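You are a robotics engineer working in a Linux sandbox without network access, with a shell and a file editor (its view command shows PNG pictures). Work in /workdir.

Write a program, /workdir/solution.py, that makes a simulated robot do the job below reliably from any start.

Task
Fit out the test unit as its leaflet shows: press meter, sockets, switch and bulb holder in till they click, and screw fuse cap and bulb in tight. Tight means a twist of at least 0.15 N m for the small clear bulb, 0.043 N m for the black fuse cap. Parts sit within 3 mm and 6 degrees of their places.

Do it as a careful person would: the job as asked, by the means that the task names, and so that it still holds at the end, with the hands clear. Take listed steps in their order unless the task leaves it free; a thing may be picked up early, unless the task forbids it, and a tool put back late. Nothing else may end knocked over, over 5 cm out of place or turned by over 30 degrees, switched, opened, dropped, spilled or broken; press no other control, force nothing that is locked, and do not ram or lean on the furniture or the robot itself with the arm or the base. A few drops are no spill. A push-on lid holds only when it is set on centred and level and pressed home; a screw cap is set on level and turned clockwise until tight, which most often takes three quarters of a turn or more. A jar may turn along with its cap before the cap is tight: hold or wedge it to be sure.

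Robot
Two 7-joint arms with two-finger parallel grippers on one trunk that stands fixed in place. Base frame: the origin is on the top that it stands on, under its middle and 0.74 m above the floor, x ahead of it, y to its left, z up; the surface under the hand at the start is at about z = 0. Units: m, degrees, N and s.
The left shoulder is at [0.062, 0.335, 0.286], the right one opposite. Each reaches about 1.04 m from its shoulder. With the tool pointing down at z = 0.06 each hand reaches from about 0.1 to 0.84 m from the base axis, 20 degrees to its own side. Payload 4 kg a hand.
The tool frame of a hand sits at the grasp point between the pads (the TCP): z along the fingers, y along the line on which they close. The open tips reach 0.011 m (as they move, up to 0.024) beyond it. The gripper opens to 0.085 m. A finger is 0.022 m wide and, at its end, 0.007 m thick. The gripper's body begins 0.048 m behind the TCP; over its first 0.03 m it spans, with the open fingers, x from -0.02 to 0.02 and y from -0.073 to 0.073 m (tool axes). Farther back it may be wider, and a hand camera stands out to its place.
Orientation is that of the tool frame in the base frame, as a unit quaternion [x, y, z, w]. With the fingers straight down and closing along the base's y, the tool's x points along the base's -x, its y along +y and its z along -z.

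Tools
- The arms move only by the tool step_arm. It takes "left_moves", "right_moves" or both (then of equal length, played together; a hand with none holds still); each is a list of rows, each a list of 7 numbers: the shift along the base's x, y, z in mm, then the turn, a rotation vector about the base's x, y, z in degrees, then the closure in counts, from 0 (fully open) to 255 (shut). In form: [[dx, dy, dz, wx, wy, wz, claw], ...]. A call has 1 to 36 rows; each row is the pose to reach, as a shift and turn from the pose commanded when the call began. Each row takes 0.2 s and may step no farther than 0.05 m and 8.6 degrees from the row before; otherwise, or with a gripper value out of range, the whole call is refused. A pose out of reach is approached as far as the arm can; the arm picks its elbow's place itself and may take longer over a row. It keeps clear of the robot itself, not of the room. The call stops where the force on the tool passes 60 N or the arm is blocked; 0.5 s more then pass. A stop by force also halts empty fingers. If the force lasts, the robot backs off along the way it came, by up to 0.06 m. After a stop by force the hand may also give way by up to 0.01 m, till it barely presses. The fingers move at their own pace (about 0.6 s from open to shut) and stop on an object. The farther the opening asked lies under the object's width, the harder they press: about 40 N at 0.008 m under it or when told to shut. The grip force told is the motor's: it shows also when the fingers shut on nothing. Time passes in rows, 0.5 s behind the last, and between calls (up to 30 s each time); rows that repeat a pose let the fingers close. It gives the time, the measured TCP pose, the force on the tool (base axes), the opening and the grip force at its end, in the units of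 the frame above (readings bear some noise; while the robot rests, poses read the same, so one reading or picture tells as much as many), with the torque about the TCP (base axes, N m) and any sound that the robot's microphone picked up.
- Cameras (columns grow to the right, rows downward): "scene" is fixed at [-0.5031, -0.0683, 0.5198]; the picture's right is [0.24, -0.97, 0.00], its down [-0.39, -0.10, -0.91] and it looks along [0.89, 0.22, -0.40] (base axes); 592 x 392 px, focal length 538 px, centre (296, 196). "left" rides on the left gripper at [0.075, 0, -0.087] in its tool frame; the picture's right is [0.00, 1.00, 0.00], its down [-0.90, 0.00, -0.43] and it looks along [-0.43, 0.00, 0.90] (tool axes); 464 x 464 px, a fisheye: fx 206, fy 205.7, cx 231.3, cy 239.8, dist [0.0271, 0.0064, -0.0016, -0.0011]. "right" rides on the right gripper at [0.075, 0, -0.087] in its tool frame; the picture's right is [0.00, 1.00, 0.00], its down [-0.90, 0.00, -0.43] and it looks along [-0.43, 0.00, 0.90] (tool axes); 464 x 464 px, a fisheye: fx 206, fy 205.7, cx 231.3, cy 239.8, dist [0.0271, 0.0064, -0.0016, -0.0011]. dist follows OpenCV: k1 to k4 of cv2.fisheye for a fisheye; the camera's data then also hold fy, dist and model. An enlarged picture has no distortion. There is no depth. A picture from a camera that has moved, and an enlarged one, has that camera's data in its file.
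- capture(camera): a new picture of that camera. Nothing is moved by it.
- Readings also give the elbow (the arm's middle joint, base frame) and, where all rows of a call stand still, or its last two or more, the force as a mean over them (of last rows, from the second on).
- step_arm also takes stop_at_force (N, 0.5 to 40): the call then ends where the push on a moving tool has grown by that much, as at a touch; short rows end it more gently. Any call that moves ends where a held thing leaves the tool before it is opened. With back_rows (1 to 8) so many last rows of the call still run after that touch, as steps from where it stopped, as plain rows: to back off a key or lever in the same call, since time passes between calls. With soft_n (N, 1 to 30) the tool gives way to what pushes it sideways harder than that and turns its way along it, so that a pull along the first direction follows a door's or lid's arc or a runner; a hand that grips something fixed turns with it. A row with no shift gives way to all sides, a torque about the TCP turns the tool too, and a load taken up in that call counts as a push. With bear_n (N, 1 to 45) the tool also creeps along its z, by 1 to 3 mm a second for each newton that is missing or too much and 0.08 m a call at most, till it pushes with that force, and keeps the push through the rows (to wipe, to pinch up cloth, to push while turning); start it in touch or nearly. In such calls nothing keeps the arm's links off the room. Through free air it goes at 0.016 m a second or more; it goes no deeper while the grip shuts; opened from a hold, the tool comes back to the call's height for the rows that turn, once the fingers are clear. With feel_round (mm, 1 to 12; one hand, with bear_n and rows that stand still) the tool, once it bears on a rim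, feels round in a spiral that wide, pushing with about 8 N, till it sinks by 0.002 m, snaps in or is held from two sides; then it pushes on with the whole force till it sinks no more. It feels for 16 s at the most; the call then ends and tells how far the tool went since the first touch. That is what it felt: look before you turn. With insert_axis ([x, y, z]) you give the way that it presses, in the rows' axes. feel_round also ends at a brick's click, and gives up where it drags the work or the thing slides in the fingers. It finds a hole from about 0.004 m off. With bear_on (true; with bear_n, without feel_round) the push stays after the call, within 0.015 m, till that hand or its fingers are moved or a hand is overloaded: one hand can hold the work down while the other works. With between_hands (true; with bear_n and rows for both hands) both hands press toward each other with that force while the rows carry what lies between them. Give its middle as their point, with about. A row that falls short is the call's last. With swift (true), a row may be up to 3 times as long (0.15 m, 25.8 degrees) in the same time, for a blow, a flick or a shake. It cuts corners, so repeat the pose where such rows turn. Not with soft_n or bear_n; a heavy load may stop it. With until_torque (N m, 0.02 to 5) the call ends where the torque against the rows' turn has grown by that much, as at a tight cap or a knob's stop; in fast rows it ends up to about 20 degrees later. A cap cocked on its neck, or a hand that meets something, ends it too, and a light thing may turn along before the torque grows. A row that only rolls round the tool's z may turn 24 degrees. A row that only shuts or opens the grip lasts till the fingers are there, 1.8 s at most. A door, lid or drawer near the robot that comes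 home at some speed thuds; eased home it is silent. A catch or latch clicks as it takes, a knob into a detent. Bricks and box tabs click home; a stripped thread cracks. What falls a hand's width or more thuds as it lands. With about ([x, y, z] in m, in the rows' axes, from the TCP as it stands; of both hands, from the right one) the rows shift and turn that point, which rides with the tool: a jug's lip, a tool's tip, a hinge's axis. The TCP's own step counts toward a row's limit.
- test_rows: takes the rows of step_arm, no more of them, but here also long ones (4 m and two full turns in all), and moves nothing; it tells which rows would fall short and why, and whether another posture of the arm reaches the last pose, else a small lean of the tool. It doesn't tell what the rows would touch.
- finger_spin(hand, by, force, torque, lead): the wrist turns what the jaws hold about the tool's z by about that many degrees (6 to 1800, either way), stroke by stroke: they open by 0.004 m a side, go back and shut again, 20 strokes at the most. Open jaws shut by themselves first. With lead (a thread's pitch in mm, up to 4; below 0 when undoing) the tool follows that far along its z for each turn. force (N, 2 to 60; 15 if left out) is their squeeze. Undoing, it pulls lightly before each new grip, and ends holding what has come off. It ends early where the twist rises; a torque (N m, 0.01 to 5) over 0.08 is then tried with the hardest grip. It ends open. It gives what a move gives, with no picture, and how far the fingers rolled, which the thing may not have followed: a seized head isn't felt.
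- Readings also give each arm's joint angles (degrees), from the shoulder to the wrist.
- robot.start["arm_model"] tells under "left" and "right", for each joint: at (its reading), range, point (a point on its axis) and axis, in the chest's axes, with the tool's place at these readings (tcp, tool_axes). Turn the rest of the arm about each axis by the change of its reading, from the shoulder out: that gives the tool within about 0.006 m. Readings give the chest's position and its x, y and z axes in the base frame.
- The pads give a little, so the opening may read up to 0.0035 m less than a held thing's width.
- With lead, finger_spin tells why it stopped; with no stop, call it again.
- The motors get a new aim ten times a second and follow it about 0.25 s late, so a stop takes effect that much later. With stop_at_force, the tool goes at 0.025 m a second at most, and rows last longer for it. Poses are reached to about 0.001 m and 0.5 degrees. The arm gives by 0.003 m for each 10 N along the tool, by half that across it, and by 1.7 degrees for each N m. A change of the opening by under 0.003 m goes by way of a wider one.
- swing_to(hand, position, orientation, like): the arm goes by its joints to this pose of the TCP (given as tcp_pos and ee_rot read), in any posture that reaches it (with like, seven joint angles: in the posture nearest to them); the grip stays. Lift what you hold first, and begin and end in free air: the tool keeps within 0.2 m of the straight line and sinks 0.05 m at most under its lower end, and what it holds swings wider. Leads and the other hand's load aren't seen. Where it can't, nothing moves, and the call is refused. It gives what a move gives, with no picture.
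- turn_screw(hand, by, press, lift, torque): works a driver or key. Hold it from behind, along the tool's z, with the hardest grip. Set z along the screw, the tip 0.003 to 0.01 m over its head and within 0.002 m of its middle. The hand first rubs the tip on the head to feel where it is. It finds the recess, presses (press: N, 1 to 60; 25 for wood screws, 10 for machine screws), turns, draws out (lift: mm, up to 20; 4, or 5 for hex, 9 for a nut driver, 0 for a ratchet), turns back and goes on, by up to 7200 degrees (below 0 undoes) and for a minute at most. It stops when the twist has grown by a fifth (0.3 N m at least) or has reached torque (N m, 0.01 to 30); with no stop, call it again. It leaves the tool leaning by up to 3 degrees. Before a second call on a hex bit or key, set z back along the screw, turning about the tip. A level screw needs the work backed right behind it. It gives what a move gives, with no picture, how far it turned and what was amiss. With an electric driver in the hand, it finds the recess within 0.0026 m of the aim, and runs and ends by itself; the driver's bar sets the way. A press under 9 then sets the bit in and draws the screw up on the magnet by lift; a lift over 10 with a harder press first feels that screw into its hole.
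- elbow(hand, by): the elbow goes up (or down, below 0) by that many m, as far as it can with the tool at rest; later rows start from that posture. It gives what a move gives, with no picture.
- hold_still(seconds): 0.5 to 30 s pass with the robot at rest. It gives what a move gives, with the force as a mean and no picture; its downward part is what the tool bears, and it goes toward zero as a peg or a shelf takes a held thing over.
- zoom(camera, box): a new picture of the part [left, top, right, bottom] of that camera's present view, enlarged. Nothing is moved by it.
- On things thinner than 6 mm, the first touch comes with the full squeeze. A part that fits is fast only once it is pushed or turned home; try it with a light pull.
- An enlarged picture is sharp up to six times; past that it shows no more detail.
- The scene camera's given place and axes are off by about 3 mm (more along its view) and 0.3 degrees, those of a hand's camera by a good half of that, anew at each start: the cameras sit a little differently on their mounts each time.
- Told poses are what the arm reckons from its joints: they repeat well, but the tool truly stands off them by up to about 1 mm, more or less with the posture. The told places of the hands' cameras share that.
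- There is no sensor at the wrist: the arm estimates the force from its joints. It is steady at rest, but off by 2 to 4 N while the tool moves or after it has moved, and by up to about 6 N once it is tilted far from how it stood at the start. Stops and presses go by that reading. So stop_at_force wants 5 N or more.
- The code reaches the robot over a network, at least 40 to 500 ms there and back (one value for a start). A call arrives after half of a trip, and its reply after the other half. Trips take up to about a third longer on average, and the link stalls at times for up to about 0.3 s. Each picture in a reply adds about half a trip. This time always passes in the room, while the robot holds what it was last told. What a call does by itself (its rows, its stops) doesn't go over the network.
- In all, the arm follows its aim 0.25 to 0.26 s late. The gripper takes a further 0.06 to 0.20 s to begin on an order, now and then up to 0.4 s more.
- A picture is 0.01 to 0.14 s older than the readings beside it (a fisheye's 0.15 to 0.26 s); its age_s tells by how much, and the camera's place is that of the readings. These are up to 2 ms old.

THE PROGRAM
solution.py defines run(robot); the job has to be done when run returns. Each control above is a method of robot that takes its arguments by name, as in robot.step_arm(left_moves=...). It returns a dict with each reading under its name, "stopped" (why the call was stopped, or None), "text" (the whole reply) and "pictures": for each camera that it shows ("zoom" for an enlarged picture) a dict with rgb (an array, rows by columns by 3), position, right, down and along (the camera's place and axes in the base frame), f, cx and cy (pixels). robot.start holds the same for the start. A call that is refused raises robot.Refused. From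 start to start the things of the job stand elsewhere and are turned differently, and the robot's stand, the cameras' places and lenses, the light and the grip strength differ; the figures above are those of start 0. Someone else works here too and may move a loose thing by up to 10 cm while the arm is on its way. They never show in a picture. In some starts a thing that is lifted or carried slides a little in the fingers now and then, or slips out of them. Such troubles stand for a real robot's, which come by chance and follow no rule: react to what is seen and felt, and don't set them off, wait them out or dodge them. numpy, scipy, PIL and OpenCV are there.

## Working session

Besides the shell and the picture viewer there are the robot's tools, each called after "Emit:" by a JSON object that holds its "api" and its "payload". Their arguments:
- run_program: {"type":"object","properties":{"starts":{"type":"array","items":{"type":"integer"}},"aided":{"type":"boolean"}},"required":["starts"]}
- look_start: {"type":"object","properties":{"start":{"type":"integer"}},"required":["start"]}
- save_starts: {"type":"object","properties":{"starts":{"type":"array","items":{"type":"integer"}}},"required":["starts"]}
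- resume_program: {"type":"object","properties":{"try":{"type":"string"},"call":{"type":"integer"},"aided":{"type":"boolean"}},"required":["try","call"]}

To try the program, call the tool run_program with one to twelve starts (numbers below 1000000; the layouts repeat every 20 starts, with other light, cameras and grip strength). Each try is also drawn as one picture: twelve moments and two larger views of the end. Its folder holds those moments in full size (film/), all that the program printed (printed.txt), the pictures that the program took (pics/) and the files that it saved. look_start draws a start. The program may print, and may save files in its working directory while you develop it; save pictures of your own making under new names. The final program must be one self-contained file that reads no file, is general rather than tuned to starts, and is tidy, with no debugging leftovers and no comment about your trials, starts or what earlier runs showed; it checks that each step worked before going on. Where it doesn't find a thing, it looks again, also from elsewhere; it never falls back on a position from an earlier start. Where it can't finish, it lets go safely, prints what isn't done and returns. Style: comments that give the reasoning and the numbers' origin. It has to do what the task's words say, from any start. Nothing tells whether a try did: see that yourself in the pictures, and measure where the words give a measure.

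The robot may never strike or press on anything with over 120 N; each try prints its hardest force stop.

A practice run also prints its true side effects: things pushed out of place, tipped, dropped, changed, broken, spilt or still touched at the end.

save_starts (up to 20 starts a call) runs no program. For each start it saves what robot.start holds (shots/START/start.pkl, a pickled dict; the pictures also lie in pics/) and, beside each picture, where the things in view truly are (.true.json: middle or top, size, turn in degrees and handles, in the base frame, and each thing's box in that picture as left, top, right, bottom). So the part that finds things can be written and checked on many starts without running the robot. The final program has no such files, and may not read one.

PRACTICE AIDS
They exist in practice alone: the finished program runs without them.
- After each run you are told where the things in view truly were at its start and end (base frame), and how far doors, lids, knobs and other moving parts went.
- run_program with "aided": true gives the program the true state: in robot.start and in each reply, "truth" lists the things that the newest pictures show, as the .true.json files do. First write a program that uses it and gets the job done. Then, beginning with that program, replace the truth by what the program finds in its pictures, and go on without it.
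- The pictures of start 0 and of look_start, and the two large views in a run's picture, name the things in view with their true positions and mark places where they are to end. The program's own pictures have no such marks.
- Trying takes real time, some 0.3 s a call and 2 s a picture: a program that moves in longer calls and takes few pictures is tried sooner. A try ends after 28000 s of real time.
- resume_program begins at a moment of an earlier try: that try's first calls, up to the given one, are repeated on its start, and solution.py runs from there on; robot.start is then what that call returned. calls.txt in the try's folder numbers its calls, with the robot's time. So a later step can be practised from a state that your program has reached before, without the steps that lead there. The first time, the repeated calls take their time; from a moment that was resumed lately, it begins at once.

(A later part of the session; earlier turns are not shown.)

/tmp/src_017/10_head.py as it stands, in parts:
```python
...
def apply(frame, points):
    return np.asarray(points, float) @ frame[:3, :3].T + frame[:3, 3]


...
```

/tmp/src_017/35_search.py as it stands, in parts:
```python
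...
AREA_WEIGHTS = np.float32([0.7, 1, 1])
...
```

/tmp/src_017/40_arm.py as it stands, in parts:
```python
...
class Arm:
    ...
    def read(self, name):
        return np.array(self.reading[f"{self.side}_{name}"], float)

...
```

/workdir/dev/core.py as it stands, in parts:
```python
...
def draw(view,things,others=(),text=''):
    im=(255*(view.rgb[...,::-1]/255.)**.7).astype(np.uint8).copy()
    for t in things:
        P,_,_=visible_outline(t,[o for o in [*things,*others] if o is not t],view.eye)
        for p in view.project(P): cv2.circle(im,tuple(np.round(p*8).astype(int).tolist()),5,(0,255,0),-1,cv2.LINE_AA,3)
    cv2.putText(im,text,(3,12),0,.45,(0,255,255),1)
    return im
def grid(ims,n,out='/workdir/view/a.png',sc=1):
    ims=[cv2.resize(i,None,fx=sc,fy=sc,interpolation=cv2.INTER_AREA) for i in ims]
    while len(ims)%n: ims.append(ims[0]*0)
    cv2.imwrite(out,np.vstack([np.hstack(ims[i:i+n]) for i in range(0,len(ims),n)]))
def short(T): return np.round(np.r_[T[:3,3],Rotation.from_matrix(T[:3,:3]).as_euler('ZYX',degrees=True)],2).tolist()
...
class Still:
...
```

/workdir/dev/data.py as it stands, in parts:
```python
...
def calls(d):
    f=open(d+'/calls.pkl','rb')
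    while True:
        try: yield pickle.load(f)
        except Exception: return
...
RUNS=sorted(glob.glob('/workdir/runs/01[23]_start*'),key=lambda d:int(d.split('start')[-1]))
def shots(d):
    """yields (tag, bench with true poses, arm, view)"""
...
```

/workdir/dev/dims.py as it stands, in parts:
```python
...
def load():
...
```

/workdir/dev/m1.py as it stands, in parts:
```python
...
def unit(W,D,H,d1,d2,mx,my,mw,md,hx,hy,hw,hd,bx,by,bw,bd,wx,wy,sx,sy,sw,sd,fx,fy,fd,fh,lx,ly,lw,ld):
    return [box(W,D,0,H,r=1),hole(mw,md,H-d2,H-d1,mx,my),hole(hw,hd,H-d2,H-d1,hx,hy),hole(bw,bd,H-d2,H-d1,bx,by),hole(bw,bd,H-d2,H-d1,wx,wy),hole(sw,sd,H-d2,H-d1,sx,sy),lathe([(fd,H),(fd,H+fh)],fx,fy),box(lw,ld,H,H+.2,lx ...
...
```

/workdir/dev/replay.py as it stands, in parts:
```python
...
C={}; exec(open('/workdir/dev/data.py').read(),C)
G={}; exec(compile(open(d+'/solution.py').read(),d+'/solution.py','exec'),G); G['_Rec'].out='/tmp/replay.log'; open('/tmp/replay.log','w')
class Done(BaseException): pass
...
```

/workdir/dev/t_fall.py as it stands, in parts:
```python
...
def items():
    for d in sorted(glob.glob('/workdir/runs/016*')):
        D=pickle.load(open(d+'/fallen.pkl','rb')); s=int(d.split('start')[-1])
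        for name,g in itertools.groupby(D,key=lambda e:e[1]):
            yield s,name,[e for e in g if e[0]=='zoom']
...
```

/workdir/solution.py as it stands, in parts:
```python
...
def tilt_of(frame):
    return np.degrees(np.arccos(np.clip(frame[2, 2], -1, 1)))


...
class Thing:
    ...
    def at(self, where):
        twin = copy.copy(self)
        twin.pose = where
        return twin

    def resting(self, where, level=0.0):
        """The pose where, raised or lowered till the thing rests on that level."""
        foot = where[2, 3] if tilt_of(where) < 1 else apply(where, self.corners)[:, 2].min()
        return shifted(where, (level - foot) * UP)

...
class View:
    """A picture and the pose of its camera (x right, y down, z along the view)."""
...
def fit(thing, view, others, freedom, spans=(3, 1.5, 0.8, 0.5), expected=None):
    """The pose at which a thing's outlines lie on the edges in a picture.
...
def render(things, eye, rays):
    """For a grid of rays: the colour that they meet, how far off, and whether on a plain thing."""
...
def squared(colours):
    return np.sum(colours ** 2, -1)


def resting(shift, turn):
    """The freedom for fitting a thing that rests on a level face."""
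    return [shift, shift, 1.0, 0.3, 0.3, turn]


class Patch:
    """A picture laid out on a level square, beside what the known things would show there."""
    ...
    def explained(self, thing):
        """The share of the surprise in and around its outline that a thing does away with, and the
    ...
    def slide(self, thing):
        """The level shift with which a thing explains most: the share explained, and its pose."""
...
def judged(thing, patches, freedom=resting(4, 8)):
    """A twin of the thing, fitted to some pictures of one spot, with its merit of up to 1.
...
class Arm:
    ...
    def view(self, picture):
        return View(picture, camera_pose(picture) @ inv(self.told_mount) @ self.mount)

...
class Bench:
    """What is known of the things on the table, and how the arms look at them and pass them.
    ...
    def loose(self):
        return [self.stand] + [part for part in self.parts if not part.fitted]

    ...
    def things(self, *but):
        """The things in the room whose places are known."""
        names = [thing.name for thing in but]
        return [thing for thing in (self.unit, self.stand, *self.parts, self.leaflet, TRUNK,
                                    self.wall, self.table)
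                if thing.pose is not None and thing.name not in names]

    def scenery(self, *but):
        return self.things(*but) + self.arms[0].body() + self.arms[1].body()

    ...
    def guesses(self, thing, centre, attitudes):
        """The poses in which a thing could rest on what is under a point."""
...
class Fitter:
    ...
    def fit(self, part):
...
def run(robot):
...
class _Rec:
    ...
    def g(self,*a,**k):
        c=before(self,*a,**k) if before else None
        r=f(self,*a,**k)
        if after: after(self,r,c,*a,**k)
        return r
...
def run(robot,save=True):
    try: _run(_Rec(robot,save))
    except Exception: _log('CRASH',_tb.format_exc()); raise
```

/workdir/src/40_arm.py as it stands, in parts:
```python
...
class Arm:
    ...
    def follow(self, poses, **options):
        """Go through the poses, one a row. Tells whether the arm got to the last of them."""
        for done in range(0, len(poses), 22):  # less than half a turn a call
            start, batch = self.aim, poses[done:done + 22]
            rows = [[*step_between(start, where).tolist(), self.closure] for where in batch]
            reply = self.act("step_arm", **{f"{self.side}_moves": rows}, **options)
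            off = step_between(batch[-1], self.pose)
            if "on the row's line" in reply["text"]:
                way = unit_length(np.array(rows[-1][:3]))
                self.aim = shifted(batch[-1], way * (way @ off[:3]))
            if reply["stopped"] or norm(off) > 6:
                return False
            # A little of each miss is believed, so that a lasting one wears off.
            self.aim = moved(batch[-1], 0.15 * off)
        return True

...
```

```bash
cd /workdir; for r in runs/015_* runs/017_*; do grep -B1 "finger_spin" $r/log.txt | grep -v "^--" | sed -E 's/.* (step_arm|finger_spin) ([lr]) .* q (\[[^]]*\])(.*rolled: ([0-9.-]+) strokes: ([0-9]+))?.*/\1 \2 \3 \5 \6/; s/step_arm/\n/; s/finger_spin . /->/; s/ +/ /g' | tr '\n' ' ' | sed -E "s/  ([lr]) /\n${r:5} \1 /g; s/ +/ /g"; echo; done | grep -v '^ *$' | cut -c1-170; ls runs/017_start56 runs/017_start56/film; sed -n 175,190p runs/017_start56/calls.txt
```

```text
015_start42 l [ 41 24 5 125 -4 31 12] ->[ -9 47 -70 123 57 54 170] 940.0 6 ->[ 18 27 -26 124 21 33 34] 3.0 2 
015_start42 l [ 24 23 -7 113 5 43 -4] ->[-16 45 -70 112 49 60 173] 940.0 6 ->[ 12 26 -21 114 12 43 23] 218.0 4 ->[ 11 26 -22 114 13 43 28] 1.0 2 
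015_start43 r [ 62 40 -10 92 9 48 -1] ->[ 79 40 17 93 -14 48 -100] 702.0 6 ->[ 80 41 20 93 -16 49 -106] 2.0 2 
015_start43 r [56 37 -6 89 5 55 -4] ->[ 85 42 42 90 -31 60 -175] 920.0 6 ->[ 72 38 20 90 -15 55 -111] 143.0 3 ->[ 74 38 22 90 -17 55 -117] 1.0 2 
015_start45 r [ 49 34 -6 105 5 41 2] ->[ 71 36 26 106 -22 43 -107] 722.0 6 ->[ 72 36 28 106 -24 43 -111] 2.0 2 
015_start46 l [ 60 23 8 128 -7 29 -2] ->[ 23 30 -41 127 35 34 80] 717.0 6 ->[ 22 30 -42 127 36 35 83] 2.0 2 
015_start46 r [ 52 30 -5 102 3 48 2] ->[ 94 42 61 104 -43 60 -175] 940.0 6 ->[ 77 33 32 103 -22 50 -102] 119.0 3 ->[ 79 33 34 103 -24 50 -109] 2.0 2 
015_start47 l [ 57 19 2 136 -2 25 -8] ->[ 21 26 -45 136 39 30 74] 701.0 6 ->[ 20 27 -47 135 41 31 78] 2.0 2 
015_start47 r [57 31 -6 99 4 50 -5] ->[ 89 36 42 100 -29 54 -176] 920.0 6 ->[ 75 32 20 101 -14 49 -112] 143.0 3 ->[ 76 32 20 101 -14 48 -114] 1.0 2 
015_start51 r [ 47 34 -8 105 7 41 0] ->[ 69 35 24 106 -20 42 -99] 697.0 6 ->[ 70 35 25 106 -21 43 -102] 1.0 2 
015_start51 r [45 36 -6 89 4 55 -7] ->[ 76 43 47 91 -34 61 -175] 920.0 6 ->[ 65 39 27 90 -20 57 -116] 144.0 3 ->[ 66 39 28 90 -20 56 -119] 1.0 2 
015_start52 l [ 75 24 28 128 -23 31 31] ->[ 20 32 -46 126 39 37 98] 722.0 6 ->[ 19 32 -48 126 41 37 102] 1.0 2 
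015_start52 r [ 54 30 -3 101 3 49 2] ->[ 94 43 62 104 -44 61 -175] 940.0 6 ->[ 78 33 34 103 -24 50 -102] 120.0 3 ->[ 79 33 34 104 -24 50 -105] 1.0 2 
015_start53 l [ 38 23 -9 128 7 29 -7] ->[ 10 32 -48 128 41 36 82] 706.0 6 ->[ 8 33 -50 128 42 37 88] 2.0 2 
015_start53 r [50 35 -7 91 5 54 1] ->[ 84 43 48 92 -35 61 -176] 930.0 6 ->[ 69 37 24 92 -17 55 -104] 143.0 3 ->[ 70 37 24 92 -18 55 -108] 2.0 2 
015_start57 r [ 66 26 -5 122 5 32 -15] ->[ 90 27 27 123 -21 34 -121] 702.0 6 ->[ 91 27 28 123 -22 35 -123] 2.0 2 
015_start57 l [ 55 26 -12 109 7 46 -9] ->[ 21 49 -72 108 53 65 167] 940.0 6 ->[ 30 36 -50 109 36 51 90] 119.0 3 ->[ 29 36 -51 109 36 51 93] 1.0 2 
015_start58 r [64 40 -6 91 4 48 4] ->[ 82 41 22 92 -20 50 -109] 703.0 6 ->[ 82 42 24 92 -21 50 -114] 1.0 2 
015_start58 r [64 36 7 89 -6 55 5] ->[ 84 42 40 90 -30 60 -175] 920.0 6 ->[ 73 38 20 90 -15 55 -114] 143.0 3 ->[ 74 38 22 90 -16 55 -119] 2.0 2 
017_start29 r [ 71 34 8 105 -6 41 0] ->[ 85 36 30 106 -25 45 -112] 692.0 6 ->[ 86 37 32 106 -27 45 -119] 2.0 2 
017_start29 l [ 41 24 -10 113 6 44 -11] ->[ 4 49 -75 112 54 65 173] 950.0 6 ->[ 15 34 -48 112 33 49 86] 120.0 3 ->[ 14 34 -50 112 34 49 91] 2.0 2 
017_start30 r [ 69 32 -7 110 6 39 -4] ->[ 90 33 24 110 -20 41 -116] 702.0 6 ->[ 92 33 26 110 -21 41 -121] 1.0 2 
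017_start30 l [ 49 20 -12 120 6 40 -4] ->[ 9 49 -80 119 55 64 174] 950.0 6 ->[ 19 32 -54 120 36 47 90] 119.0 3 ->[ 18 32 -56 120 37 48 95] 1.0 2 
017_start45 r [ 61 34 12 106 -10 41 16] ->[ 75 37 32 106 -27 44 -101] 728.0 6 ->[ 76 37 34 106 -28 45 -108] 2.0 2 
017_start45 r [47 36 -2 90 1 54 -4] ->[ 76 42 46 92 -33 60 -176] 920.0 6 ->[ 65 38 26 91 -20 55 -118] 143.0 3 ->[ 65 38 27 91 -20 55 -122] 2.0 2 
017_start48 r [ 53 43 -11 87 9 51 -8] ->[ 71 43 19 88 -17 51 -106] 702.0 6 ->[ 72 43 21 89 -18 51 -113] 2.0 2 
017_start48 r [ 49 46 -13 70 11 65 -2] ->[ 71 49 33 71 -26 68 -168] 910.0 6 ->[ 64 47 18 71 -14 64 -113] 144.0 3 ->[ 65 47 19 71 -15 64 -117] 1.0 2 
017_start54 r [ 66 26 -6 122 4 32 -15] ->[ 88 26 23 124 -18 32 -110] 702.0 6 ->[ 89 26 25 124 -20 32 -115] 2.0 2 
017_start54 r [ 71 20 16 120 -9 41 10] ->[ 99 28 54 121 -32 46 -175] 930.0 6 ->[ 80 22 27 121 -15 40 -109] 143.0 3 ->[ 81 22 28 121 -16 40 -114] 2.0 2 
017_start56 r [ 74 34 14 106 -12 41 8] ->[ 85 36 31 106 -26 45 -105] 692.0 6 ->[ 86 36 32 106 -27 45 -108] 2.0 2 
017_start56 r [ 53 30 -3 101 0 49 4] ->[ 99 70 100 103 -70 96 -35] 400.0 6 ->[ 97 50 74 104 -54 71 13] 120.0 2 ->[ 97 50 74 104 -54 71 13] 0.0 0 ->[ 97 50 74 104 -54 71 1
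017_start59 l [ 56 24 -8 126 6 30 -8] ->[ 26 34 -49 125 42 38 82] 706.0 6 ->[ 25 34 -51 125 44 39 87] 2.0 2 
017_start59 l [ 64 24 10 112 -5 44 9] ->[ 13 48 -72 111 52 64 173] 940.0 6 ->[ 23 35 -50 111 35 50 95] 119.0 3 ->[ 22 36 -51 111 36 51 98] 1.0 2 
017_start63 l [ 49 19 5 137 -4 25 -10] ->[ 0 33 -62 136 53 38 59] 721.0 6 ->[ -1 34 -63 136 54 39 65] 2.0 2 
017_start63 r [56 36 -7 89 6 54 -5] ->[ 83 41 39 90 -29 59 -176] 920.0 6 ->[ 72 38 20 90 -16 55 -118] 143.0 3 ->[ 73 38 21 90 -16 55 -120] 1.0 2 
017_start66 r [ 59 34 -8 105 7 41 -11] ->[ 83 36 27 106 -22 43 -124] 882.0 7 ->[ 84 36 28 106 -24 44 -129] 2.0 2 
017_start66 r [ 50 30 -8 101 5 49 0] ->[ 94 42 61 103 -43 61 -176] 940.0 6 ->[ 78 33 33 103 -23 50 -102] 119.0 3 ->[ 78 33 33 103 -23 50 -104] 1.0 2 
017_start72 l [ 70 23 20 128 -15 30 22] ->[ 22 30 -43 127 38 35 92] 697.0 6 ->[ 21 31 -45 127 39 36 96] 1.0 2 
017_start72 r [ 54 30 -3 102 1 48 3] ->[ 94 43 63 104 -44 61 -175] 940.0 6 ->[ 79 33 34 103 -24 50 -102] 119.0 3 ->[ 80 33 36 103 -24 50 -108] 1.0 2 
017_start80 l [ 57 19 14 137 -11 25 12] ->[ 9 26 -46 136 39 30 81] 717.0 6 ->[ 7 27 -48 136 40 31 86] 2.0 2 
017_start80 r [55 37 -9 88 6 55 -5] ->[ 86 42 42 90 -31 60 -175] 920.0 6 ->[ 74 38 22 89 -16 56 -115] 144.0 3 ->[ 74 38 23 89 -16 56 -119] 2.0 2 
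runs/017_start56:
calls.pkl
calls.txt
film
film.png
log.txt
pics
printed.txt
solution.py

runs/017_start56/film:
00_0s.png
01_58s.png
02_113s.png
03_165s.png
04_311s.png
05_511s.png
06_794s.png
07_1034s.png
08_1281s.png
09_1500s.png
10_1860s.png
11_2198s.png
175 375.5 s step_arm
176 377.4 s step_arm
177 377.5 s zoom
178 378.0 s zoom
179 380.3 s step_arm
180 383.8 s step_arm
181 430.0 s finger_spin
182 451.8 s finger_spin
183 453.9 s finger_spin
184 456.0 s finger_spin
185 458.1 s finger_spin
186 460.2 s finger_spin
187 461.6 s step_arm
188 464.2 s step_arm
189 464.4 s capture
190 465.0 s zoom
```

```bash
cd /workdir; cat dev/data.py | head -30; cat > /tmp/d.py <<'EOF'
exec(open('/workdir/dev/data.py').read())
for r in ('017_start56','017_start72'):
  t=0
  for n,(name,k,rep) in enumerate(calls('/workdir/runs/'+r)):
    if name=='finger_spin' and k['lead']>2 and n<240:
        print(r,n,rep['time_s']-t,[l for l in rep['text'].split('\n') if not l.startswith(('left','chest'))])
    if isinstance(rep,dict): t=rep.get('time_s',t)
    if n>=183 and r.endswith('56'): break
EOF
python /tmp/d.py
```

```text
exec(open('/workdir/dev/core.py').read())
import os,re
def calls(d):
    f=open(d+'/calls.pkl','rb')
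    while True:
        try: yield pickle.load(f)
        except Exception: return
class One:
    Refused=Still.Refused
    def zoom(s,**k): return s.r
    def capture(s,**k): return s.r
RUNS=sorted(glob.glob('/workdir/runs/01[23]_start*'),key=lambda d:int(d.split('start')[-1]))
def shots(d):
    """yields (tag, bench with true poses, arm, view)"""
    s=int(d.split('start')[-1]); b=true_bench(s); o=One()
    tags=['cal left','cal right','wide','unit']+['far '+t.name for t in b.loose()]+[x+t.name for t in b.parts for x in ('near ','wide ')]
    if s==34: b.parts[5].pose=b.parts[5].pose@pose(yaw=-75)
    for name,k,r in calls(d):
        if name=='start': o.start=r; b.arms=[Arm(o,'right'),Arm(o,'left')]
        elif 'left_tcp_pos' in r:
            for a in b.arms: a.reading=r
        else:
            b.arm=a=b.arms[k['camera']=='left']; o.r=r; tag=tags.pop(0)
            if tag.startswith('cal'): a.calibrate()
            yield tag,b,a,a.view(list(r['pictures'].values())[0])
017_start56 181 46.19999999999999 ['time_s: 430.0', 'right_tcp_pos: [0.3115, 0.0403, 0.131]', 'right_ee_rot: [0.937, -0.349, -0.017, -0.006]', 'right_wrist_force: [0.8, 0.4, -1.5]', 'right_moment: [-0.07, 0.08, -0.13]', 'right_gripper_width: 0.0435', 'right_gripper_force: 40.8', 'right_joint angles: [99.4, 70.4, 99.8, 103.2, -69.8, 96.3, -34.6]', 'right_elbow: [0.0081, 0.0651, 0.4209]', 'heard: pop', 'fingers rolled: 400.0', 'strokes: 6', 'stopped: it has come off its thread and is still held']
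017_start56 182 21.80000000000001 ['time_s: 451.8', 'right_tcp_pos: [0.3107, 0.0403, 0.1272]', 'right_ee_rot: [0.986, 0.166, -0.011, -0.013]', 'right_wrist_force: [-1.9, -0.8, 0.9]', 'right_mean force: [-1.97, -0.58, 0.85]', 'right_moment: [0.22, -0.36, 0.06]', 'right_gripper_width: 0.0', 'right_gripper_force: 34.1', 'right_joint angles: [97.2, 50.1, 74.4, 103.5, -53.6, 70.9, 13.0]', 'right_elbow: [0.029, -0.0049, 0.5511]', 'fingers rolled: 120.0', 'strokes: 2', 'stopped: the grip shut on nothing']
017_start56 183 2.099999999999966 ['time_s: 453.9', 'right_tcp_pos: [0.3107, 0.0403, 0.1272]', 'right_ee_rot: [0.986, 0.166, -0.011, -0.013]', 'right_wrist_force: [-2.2, -0.8, 0.9]', 'right_mean force: [-2.06, -0.78, 0.98]', 'right_moment: [0.15, -0.45, 0.07]', 'right_gripper_width: 0.0', 'right_gripper_force: 33.9', 'right_joint angles: [97.2, 50.1, 74.4, 103.5, -53.6, 70.9, 13.0]', 'right_elbow: [0.029, -0.0049, 0.5511]', 'fingers rolled: 0.0', 'strokes: 0', 'stopped: the jaws are shut, and hold nothing']
017_start72 227 66.80000000000001 ['time_s: 541.6', 'right_tcp_pos: [0.3118, 0.0392, 0.1256]', 'right_ee_rot: [-0.169, 0.986, 0.003, 0.001]', 'right_wrist_force: [-1.9, 0.3, -1.3]', 'right_mean force: [-2.46, -0.02, -1.23]', 'right_moment: [-0.04, -0.01, 0.03]', 'right_gripper_width: 0.0651', 'right_gripper_force: 0.1', 'right_joint angles: [94.1, 43.1, 62.6, 103.6, -44.1, 61.3, -175.3]', 'right_elbow: [0.0479, -0.0378, 0.5891]', 'fingers rolled: 940.0', 'strokes: 6']
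017_start72 228 26.600000000000023 ['time_s: 568.2', 'right_tcp_pos: [0.3117, 0.0395, 0.1251]', 'right_ee_rot: [0.825, -0.565, 0.0, -0.005]', 'right_wrist_force: [-3.0, 0.7, -2.5]', 'right_mean force: [-2.7, 0.96, -2.34]', 'right_moment: [-0.31, -0.26, -0.09]', 'right_gripper_width: 0.0655', 'right_gripper_force: 0.0', 'right_joint angles: [78.6, 33.2, 34.0, 103.3, -23.6, 50.1, -102.4]', 'right_elbow: [0.1129, -0.1021, 0.6361]', 'fingers rolled: 119.0', 'strokes: 3', 'stopped: the twist at the wrist rose to the torque asked for']
017_start72 229 12.0 ['time_s: 580.2', 'right_tcp_pos: [0.3117, 0.0394, 0.1255]', 'right_ee_rot: [0.792, -0.611, 0.001, -0.005]', 'right_wrist_force: [-0.9, -0.6, -1.2]', 'right_mean force: [-0.52, -0.25, -1.21]', 'right_moment: [-0.03, -0.13, -0.17]', 'right_gripper_width: 0.0648', 'right_gripper_force: 0.0', 'right_joint angles: [79.5, 33.4, 35.5, 103.3, -24.5, 50.4, -108.0]', 'right_elbow: [0.1089, -0.0999, 0.635]', 'fingers rolled: 1.0', 'strokes: 2', 'stopped: the twist at the wrist rose to the torque asked for']
```

View /workdir/runs/017_start56/film.png

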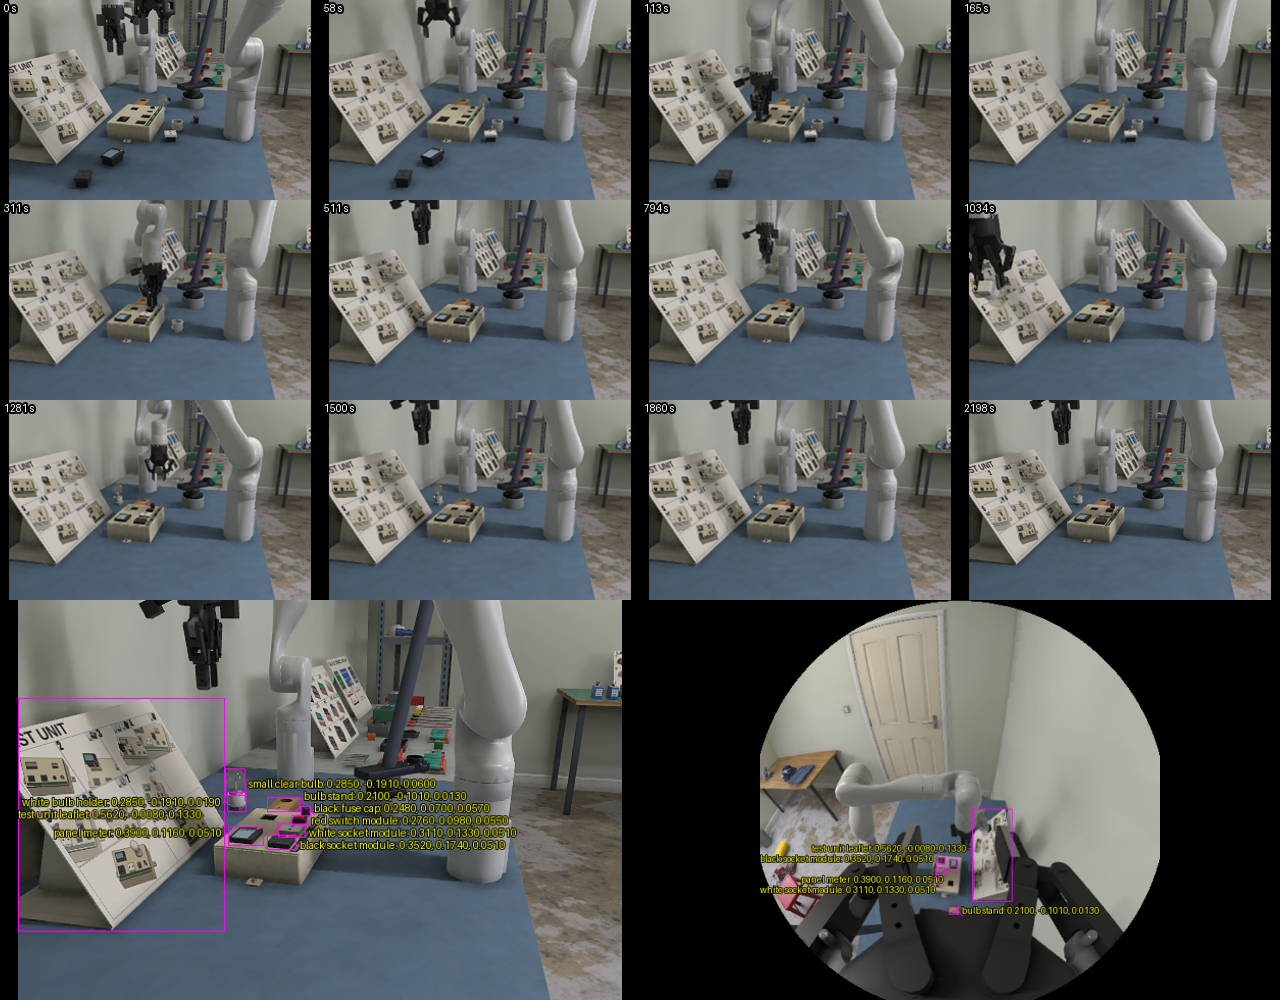

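```bash
cd /workdir; cat > /tmp/d.py <<'EOF'
exec(open('/workdir/dev/data.py').read())
ims=[]
for n,(name,k,rep) in enumerate(calls('/workdir/runs/017_start62')):
    if n>85 and name=='zoom':
        T=[t for t in rep.get('truth',[]) if t['name'].startswith('white socket')]
        if T and len(ims)<6:
            ims.append(np.ascontiguousarray(rep['pictures']['zoom']['rgb'][...,::-1]).astype(np.uint8)); print(n,T[0])
    if len(ims)>=6: break
grid(ims,3)
EOF
python /tmp/d.py
```

```text
88 {'name': 'white socket module', 'centre': [0.33, 0.199, 0.071], 'size': [0.035, 0.039, 0.029], 'yaw': -16.0, 'tilt': 180, 'foot_top_z': [0.056, 0.085]}
93 {'name': 'white socket module', 'centre': [0.33, 0.199, 0.071], 'size': [0.035, 0.039, 0.029], 'yaw': -16.0, 'tilt': 180, 'foot_top_z': [0.056, 0.085]}
96 {'name': 'white socket module', 'centre': [0.33, 0.199, 0.071], 'size': [0.035, 0.039, 0.029], 'yaw': -16.0, 'tilt': 180, 'foot_top_z': [0.056, 0.085]}
102 {'name': 'white socket module', 'centre': [0.33, 0.199, 0.071], 'size': [0.035, 0.039, 0.029], 'yaw': -16.0, 'tilt': 180, 'foot_top_z': [0.056, 0.085]}
105 {'name': 'white socket module', 'centre': [0.33, 0.199, 0.071], 'size': [0.035, 0.039, 0.029], 'yaw': -16.0, 'tilt': 180, 'foot_top_z': [0.056, 0.085]}
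106 {'name': 'white socket module', 'centre': [0.33, 0.199, 0.071], 'size': [0.035, 0.039, 0.029], 'yaw': -16.0, 'tilt': 180, 'foot_top_z': [0.056, 0.085]}
```

View /workdir/view/a.png

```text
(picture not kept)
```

```bash
cd /workdir; cat > dev/grab.py <<'EOF'
# grab.py run call... : replays the run's own solution; pickles the state and patches given to identify() at these calls
import sys,pickle,numpy as np
d='/workdir/runs/'+sys.argv[1]; want=[int(a) for a in sys.argv[2:]]
def calls(d):
    f=open(d+'/calls.pkl','rb')
    while True:
        try: yield pickle.load(f)
        except Exception: return
G={}; exec(compile(open(d+'/solution.py').read(),d+'/solution.py','exec'),G); G['_Rec'].out='/tmp/replay.log'; open('/tmp/replay.log','w')
class Done(BaseException): pass
class Replay:
    class Refused(Exception): pass
    def __init__(s): s.it=calls(d); s.start=next(s.it)[2]
    def __getattr__(s,name):
        def call(**k):
            if G['_Rec'].n>max(want): raise Done()
            n,_,r=next(s.it); assert n==name,(n,name,G['_Rec'].n)
            if isinstance(r,str): raise s.Refused(r)
            return r
        return call
out=[]; B=G['Bench']; f0=B.identify
def identify(b,patches,*a):
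    n=G['_Rec'].n
    if n in want:
        out.append(dict(n=n,truth=G['_Rec'].truth,bare=b.bare,poses={t.name:t.pose for t in b.things()},fitted=[p.fitted for p in b.parts],
            arms=[({k:v for k,v in x.reading.items() if k!='pictures'},x.mount) for x in b.arms],arm=b.arms.index(b.arm),
            patches=[(p.view.__dict__,p.centre,p.half*p.cell+.01,p.cell) for p in patches]))
    return f0(b,patches,*a)
B.identify=identify
try: G['run'](Replay(),False)
except Done: pass
pickle.dump(out,open(f'/tmp/grab_{sys.argv[1]}.pkl','wb')); print([o['n'] for o in out])
EOF
cat >> dev/core.py <<'EOF'
def grabbed(run):
    """yields (record, bench, patches) saved by grab.py, rebuilt with the present sources"""
    for o in pickle.load(open(f'/tmp/grab_{run}.pkl','rb')):
        b=Bench(Still(int(run.split('start')[-1])%20)); b.bare=o['bare']; b.arm=b.arms[o['arm']]
        for t in (b.unit,b.stand,b.leaflet,b.wall,*b.parts): t.pose=o['poses'].get(t.name)
        for p,f in zip(b.parts,o['fitted']): p.fitted=f
        for a,(r,m) in zip(b.arms,o['arms']): a.reading,a.mount=r,m
        P=[]
        for v,c,reach,cell in o['patches']:
            w=View.__new__(View); w.__dict__=v; P.append(Patch(w,b.scenery(),c,reach,cell))
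        yield o,b,P
EOF
export OMP_NUM_THREADS=1 OPENBLAS_NUM_THREADS=1; python dev/grab.py 017_start62 88 93 96 105; cat > /tmp/d.py <<'EOF'
exec(open('/workdir/dev/core.py').read())
ims=[]
for o,b,P in grabbed('017_start62'):
    p=b.parts[2]; pa=P[0]
    G=list(b.guesses(p,pa.centre,[(180,0)]))
    S=sorted([(*pa.slide(g),) for g in G],key=lambda e:-e[0])
    print(o['n'],pa.centre,[(round(float(s),2),short(w)[:4]) for s,w in S[:3]])
    allg=[g for t in b.loose() for g in b.guesses(t,pa.centre,t.fallen)]
    A=sorted([(pa.slide(g)[0],g.name,round(tilt_of(g.pose))) for g in allg],reverse=True)[:9]; print('   ',[(round(float(a),2),n,t) for a,n,t in A])
    t=judged(p.at(S[0][1]),P); m=fit(t,pa.view,pa.known,resting(4,8)); print('   judged',t.merit,pa.explained(t),m.share,t.middle)
    ims.append(draw(pa.view,[t],pa.known))
    col,dep,cov=render([t],pa.eye,pa.rays)
    for img in (pa.surprise*pa.valid, np.where(dep<pa.depth,squared(pa.seen-col),pa.surprise)*pa.valid):
        ims.append(cv2.cvtColor(cv2.resize(np.clip(img*200,0,255).astype(np.uint8),(464,464),interpolation=0),cv2.COLOR_GRAY2BGR))
grid(ims,6,sc=.55)
EOF
python /tmp/d.py 2>&1 | grep -v Gimbal
```

```text
white socket: the hand was stopped on its way (stopped in row 14 (right hand): the held thing left the tool; the commanded pose is now the measured one)
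[88, 93, 96, 105]
88 [332.25 221.    70.99] [(-0.03, [325.25, 205.0, 85.49, -105.0]), (-0.04, [326.25, 201.0, 85.49, -90.0]), (-0.04, [331.25, 205.0, 85.49, 180.0])]
    [(0.17, 'bulb holder', 94), (0.16, 'bulb holder', 94), (0.15, 'bulb holder', 94), (0.14, 'bulb holder', 94), (0.14, 'fuse cap', 90), (0.13, 'bulb holder', 94), (0.13, 'bulb holder', 94), (0.11, 'bulb holder', 94), (0.11, 'bulb holder', 94)]
   judged 0.1619960490061964 (np.float64(-0.0231648310646672), np.float64(0.420863309352518)) 0.5343915343915344 [325.87 202.96  69.8 ]
93 [313.28 213.95  70.99] [(0.11, [319.28, 205.95, 85.49, -105.0]), (0.11, [318.28, 206.95, 85.49, -120.0]), (0.11, [323.28, 201.95, 85.49, -90.0])]
    [(0.4, 'fuse cap', 90), (0.39, 'fuse cap', 90), (0.37, 'fuse cap', 90), (0.36, 'fuse cap', 180), (0.35, 'fuse cap', 90), (0.35, 'fuse cap', 90), (0.34, 'fuse cap', 90), (0.33, 'fuse cap', 90), (0.33, 'switch', 180)]
   judged 0.1727911782855047 (np.float64(0.2258912368798897), np.float64(0.6277678037103531)) 0.12015503875968993 [320.17 205.6   69.76]
96 [321.62 217.12  70.99] [(0.4, [330.62, 201.12, 85.49, -15.0]), (0.32, [331.62, 200.12, 85.49, -105.0]), (0.3, [330.62, 202.12, 85.49, -120.0])]
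    [(0.51, 'switch', 180), (0.49, 'switch', 180), (0.48, 'switch', 180), (0.46, 'fuse cap', 180), (0.46, 'switch', 180), (0.46, 'switch', 180), (0.45, 'switch', 180), (0.44, 'switch', 180), (0.43, 'fuse cap', 90)]
   judged 0.7231223405246641 (np.float64(0.551006585811233), np.float64(0.8273427471116817)) 0.8924050632911392 [331.07 200.39  69.51]
105 [335.2  228.76  70.99] [(-0.09, [327.2, 216.76, 85.44, -90.0]), (-0.09, [330.2, 217.76, 85.44, 180.0]), (-0.12, [330.2, 219.76, 85.44, -75.0])]
    [(0.14, 'fuse cap', 90), (0.14, 'fuse cap', 90), (0.13, 'fuse cap', 90), (0.13, 'fuse cap', 90), (0.13, 'fuse cap', 90), (0.12, 'fuse cap', 90), (0.12, 'fuse cap', 90), (0.12, 'fuse cap', 90), (0.11, 'fuse cap', 90)]
   judged 0.01012173449504962 (np.float64(-0.20475653100990077), np.float64(0.5354988399071926)) 0.22142857142857142 [327.47 219.39  69.46]
```

View /workdir/view/a.png

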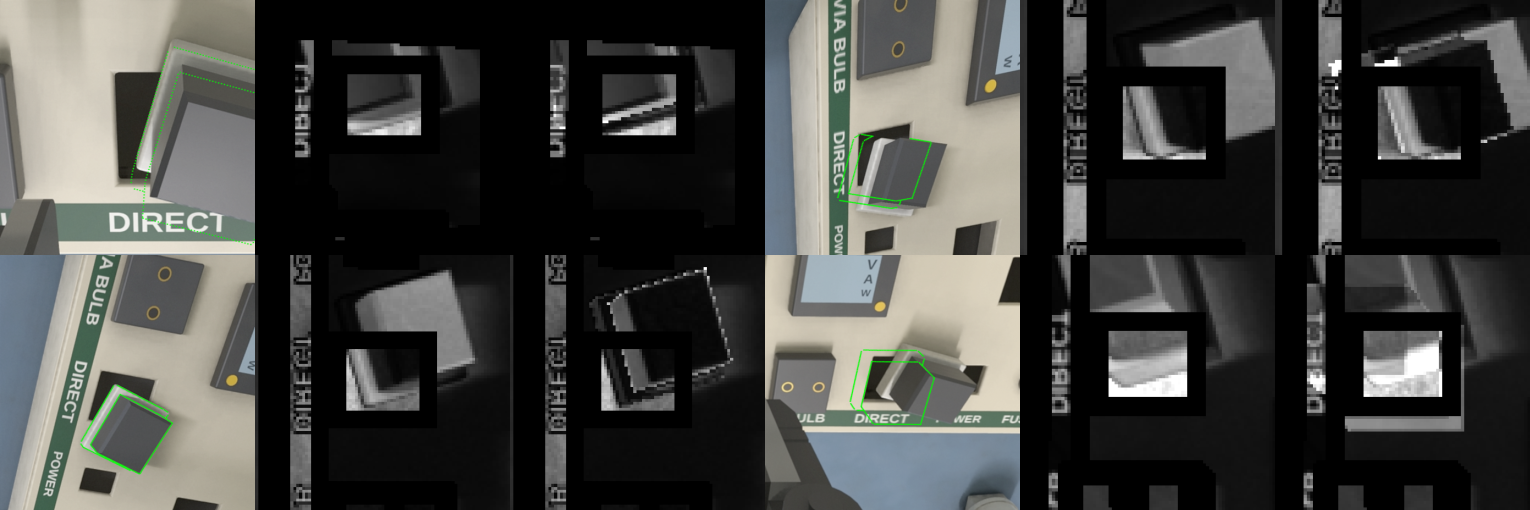

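```bash
cd /workdir; export OMP_NUM_THREADS=1 OPENBLAS_NUM_THREADS=1; cat > /tmp/d.py <<'EOF'
exec(open('/workdir/dev/data.py').read())
def rgb(c):
    m,br,gr=c/AREA_WEIGHTS; r=m-(br+gr)/9; return np.exp([r,r+gr/3,r+br/3])-12
for d in RUNS[:10]:
    for tag,b,a,v in shots(d):
        if tag=='unit':
            b.unit.pose=fit(b.unit,v,b.scenery(b.unit),resting(5,3),(6,4,2,1)).where
            pa=Patch(v,b.scenery(),apply(b.unit.pose,[0,0,56]),150,1.5)
            m=pa.valid&(abs(pa.heights-56.05)<.02)
            print(d[-7:],m.sum(),[rgb(np.percentile(pa.seen[m],q,axis=0)*[1,0,0]+np.median(pa.seen[m],0)*[0,1,1]).round() for q in (20,50,80)]); break
EOF
python /tmp/d.py
```

```text
Traceback (most recent call last):
  File "/tmp/d.py", line 10, in <module>
    print(d[-7:],m.sum(),[rgb(np.percentile(pa.seen[m],q,axis=0)*[1,0,0]+np.median(pa.seen[m],0)*[0,1,1]).round() for q in (20,50,80)]); break
                              ~~~~~~~~~~~~~^^^^^^^^^^^^^^^^^^^^^
IndexError: index -1 is out of bounds for axis 0 with size 0
```

```bash
cd /workdir; export OMP_NUM_THREADS=1 OPENBLAS_NUM_THREADS=1; sed -i 's/^            print(d\[-7:\]/            if m.sum()==0: print(d,"none"); break\n            print(d[-7:]/' /tmp/d.py; python /tmp/d.py; cat > /tmp/d2.py <<'EOF'
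exec(open('/workdir/dev/core.py').read())
def rgb(c):
    m,br,gr=c/AREA_WEIGHTS; r=m-(br+gr)/9; return np.exp([r,r+gr/3,r+br/3])-12
for o,b,P in grabbed('017_start62'):
    pa=P[0]; m=pa.valid&(abs(pa.heights-56.05)<.02); s=pa.seen[m]; s=s[s[:,0]<np.percentile(s[:,0],12)]
    print(rgb(np.median(s,0)))
EOF
python /tmp/d2.py
```

```text
/workdir/runs/012_start20 none
/workdir/runs/013_start21 none
/workdir/runs/013_start22 none
/workdir/runs/013_start23 none
start24 48 [array([183., 181., 165.]), array([184., 182., 166.]), array([185., 184., 167.])]
/workdir/runs/012_start25 none
/workdir/runs/013_start26 none
/workdir/runs/013_start27 none
/workdir/runs/013_start28 none
/workdir/runs/013_start33 noneTraceback (most recent call last):
  File "/tmp/d2.py", line 5, in <module>
    pa=P[0]; m=pa.valid&(abs(pa.heights-56.05)<.02); s=pa.seen[m]; s=s[s[:,0]<np.percentile(s[:,0],12)]
                                                                              ~~~~~~~~~~~~~^^^^^^^^^^^
    return _quantile_unchecked(
        a, q, axis, out, overwrite_input, method, keepdims, weights)
    return _ureduce(a,
                    func=_quantile_ureduce_func,
    ...<5 lines>...
                    overwrite_input=overwrite_input,
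                    method=method)
    r = func(a, **kwargs)
    result = _quantile(arr,
                       quantiles=q,
    ...<2 lines>...
                       out=out,
                       weights=wgt)
    slices_having_nans = np.isnan(arr[-1, ...])
                                  ~~~^^^^^^^^^
IndexError: index -1 is out of bounds for axis 0 with size 0
```

```bash
cd /workdir; export OMP_NUM_THREADS=1 OPENBLAS_NUM_THREADS=1; sed -i 's/(abs(pa.heights-56.05)<.02)/(abs(pa.heights-56)<2)\&(squared(pa.expected-log_colour(BLACK)*AREA_WEIGHTS)<.002)/' /tmp/d.py /tmp/d2.py; python /tmp/d.py; python /tmp/d2.py
```

```text
start20 1163 [array([15., 15., 13.]), array([18., 18., 16.]), array([29., 30., 27.])]
start21 1163 [array([17., 17., 15.]), array([19., 19., 17.]), array([25., 25., 22.])]
start22 1392 [array([17., 16., 14.]), array([21., 21., 18.]), array([27., 26., 23.])]
start23 1163 [array([12., 13., 11.]), array([15., 15., 13.]), array([25., 26., 23.])]
start24 1163 [array([16., 16., 13.]), array([18., 19., 16.]), array([23., 23., 20.])]
start25 1385 [array([14., 14., 12.]), array([16., 16., 14.]), array([21., 21., 18.])]
start26 1163 [array([18., 19., 16.]), array([21., 21., 19.]), array([27., 28., 25.])]
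start27 1154 [array([18., 18., 16.]), array([21., 21., 19.]), array([28., 29., 26.])]
start28 1385 [array([18., 18., 16.]), array([23., 24., 21.]), array([29., 29., 26.])]
start33 1163 [array([17., 17., 15.]), array([18., 19., 16.]), array([25., 25., 22.])]
[20.26 18.93 15.16]
[20.28 19.14 16.03]
[20.57 19.23 15.69]
[17.75 16.15 11.71]
```

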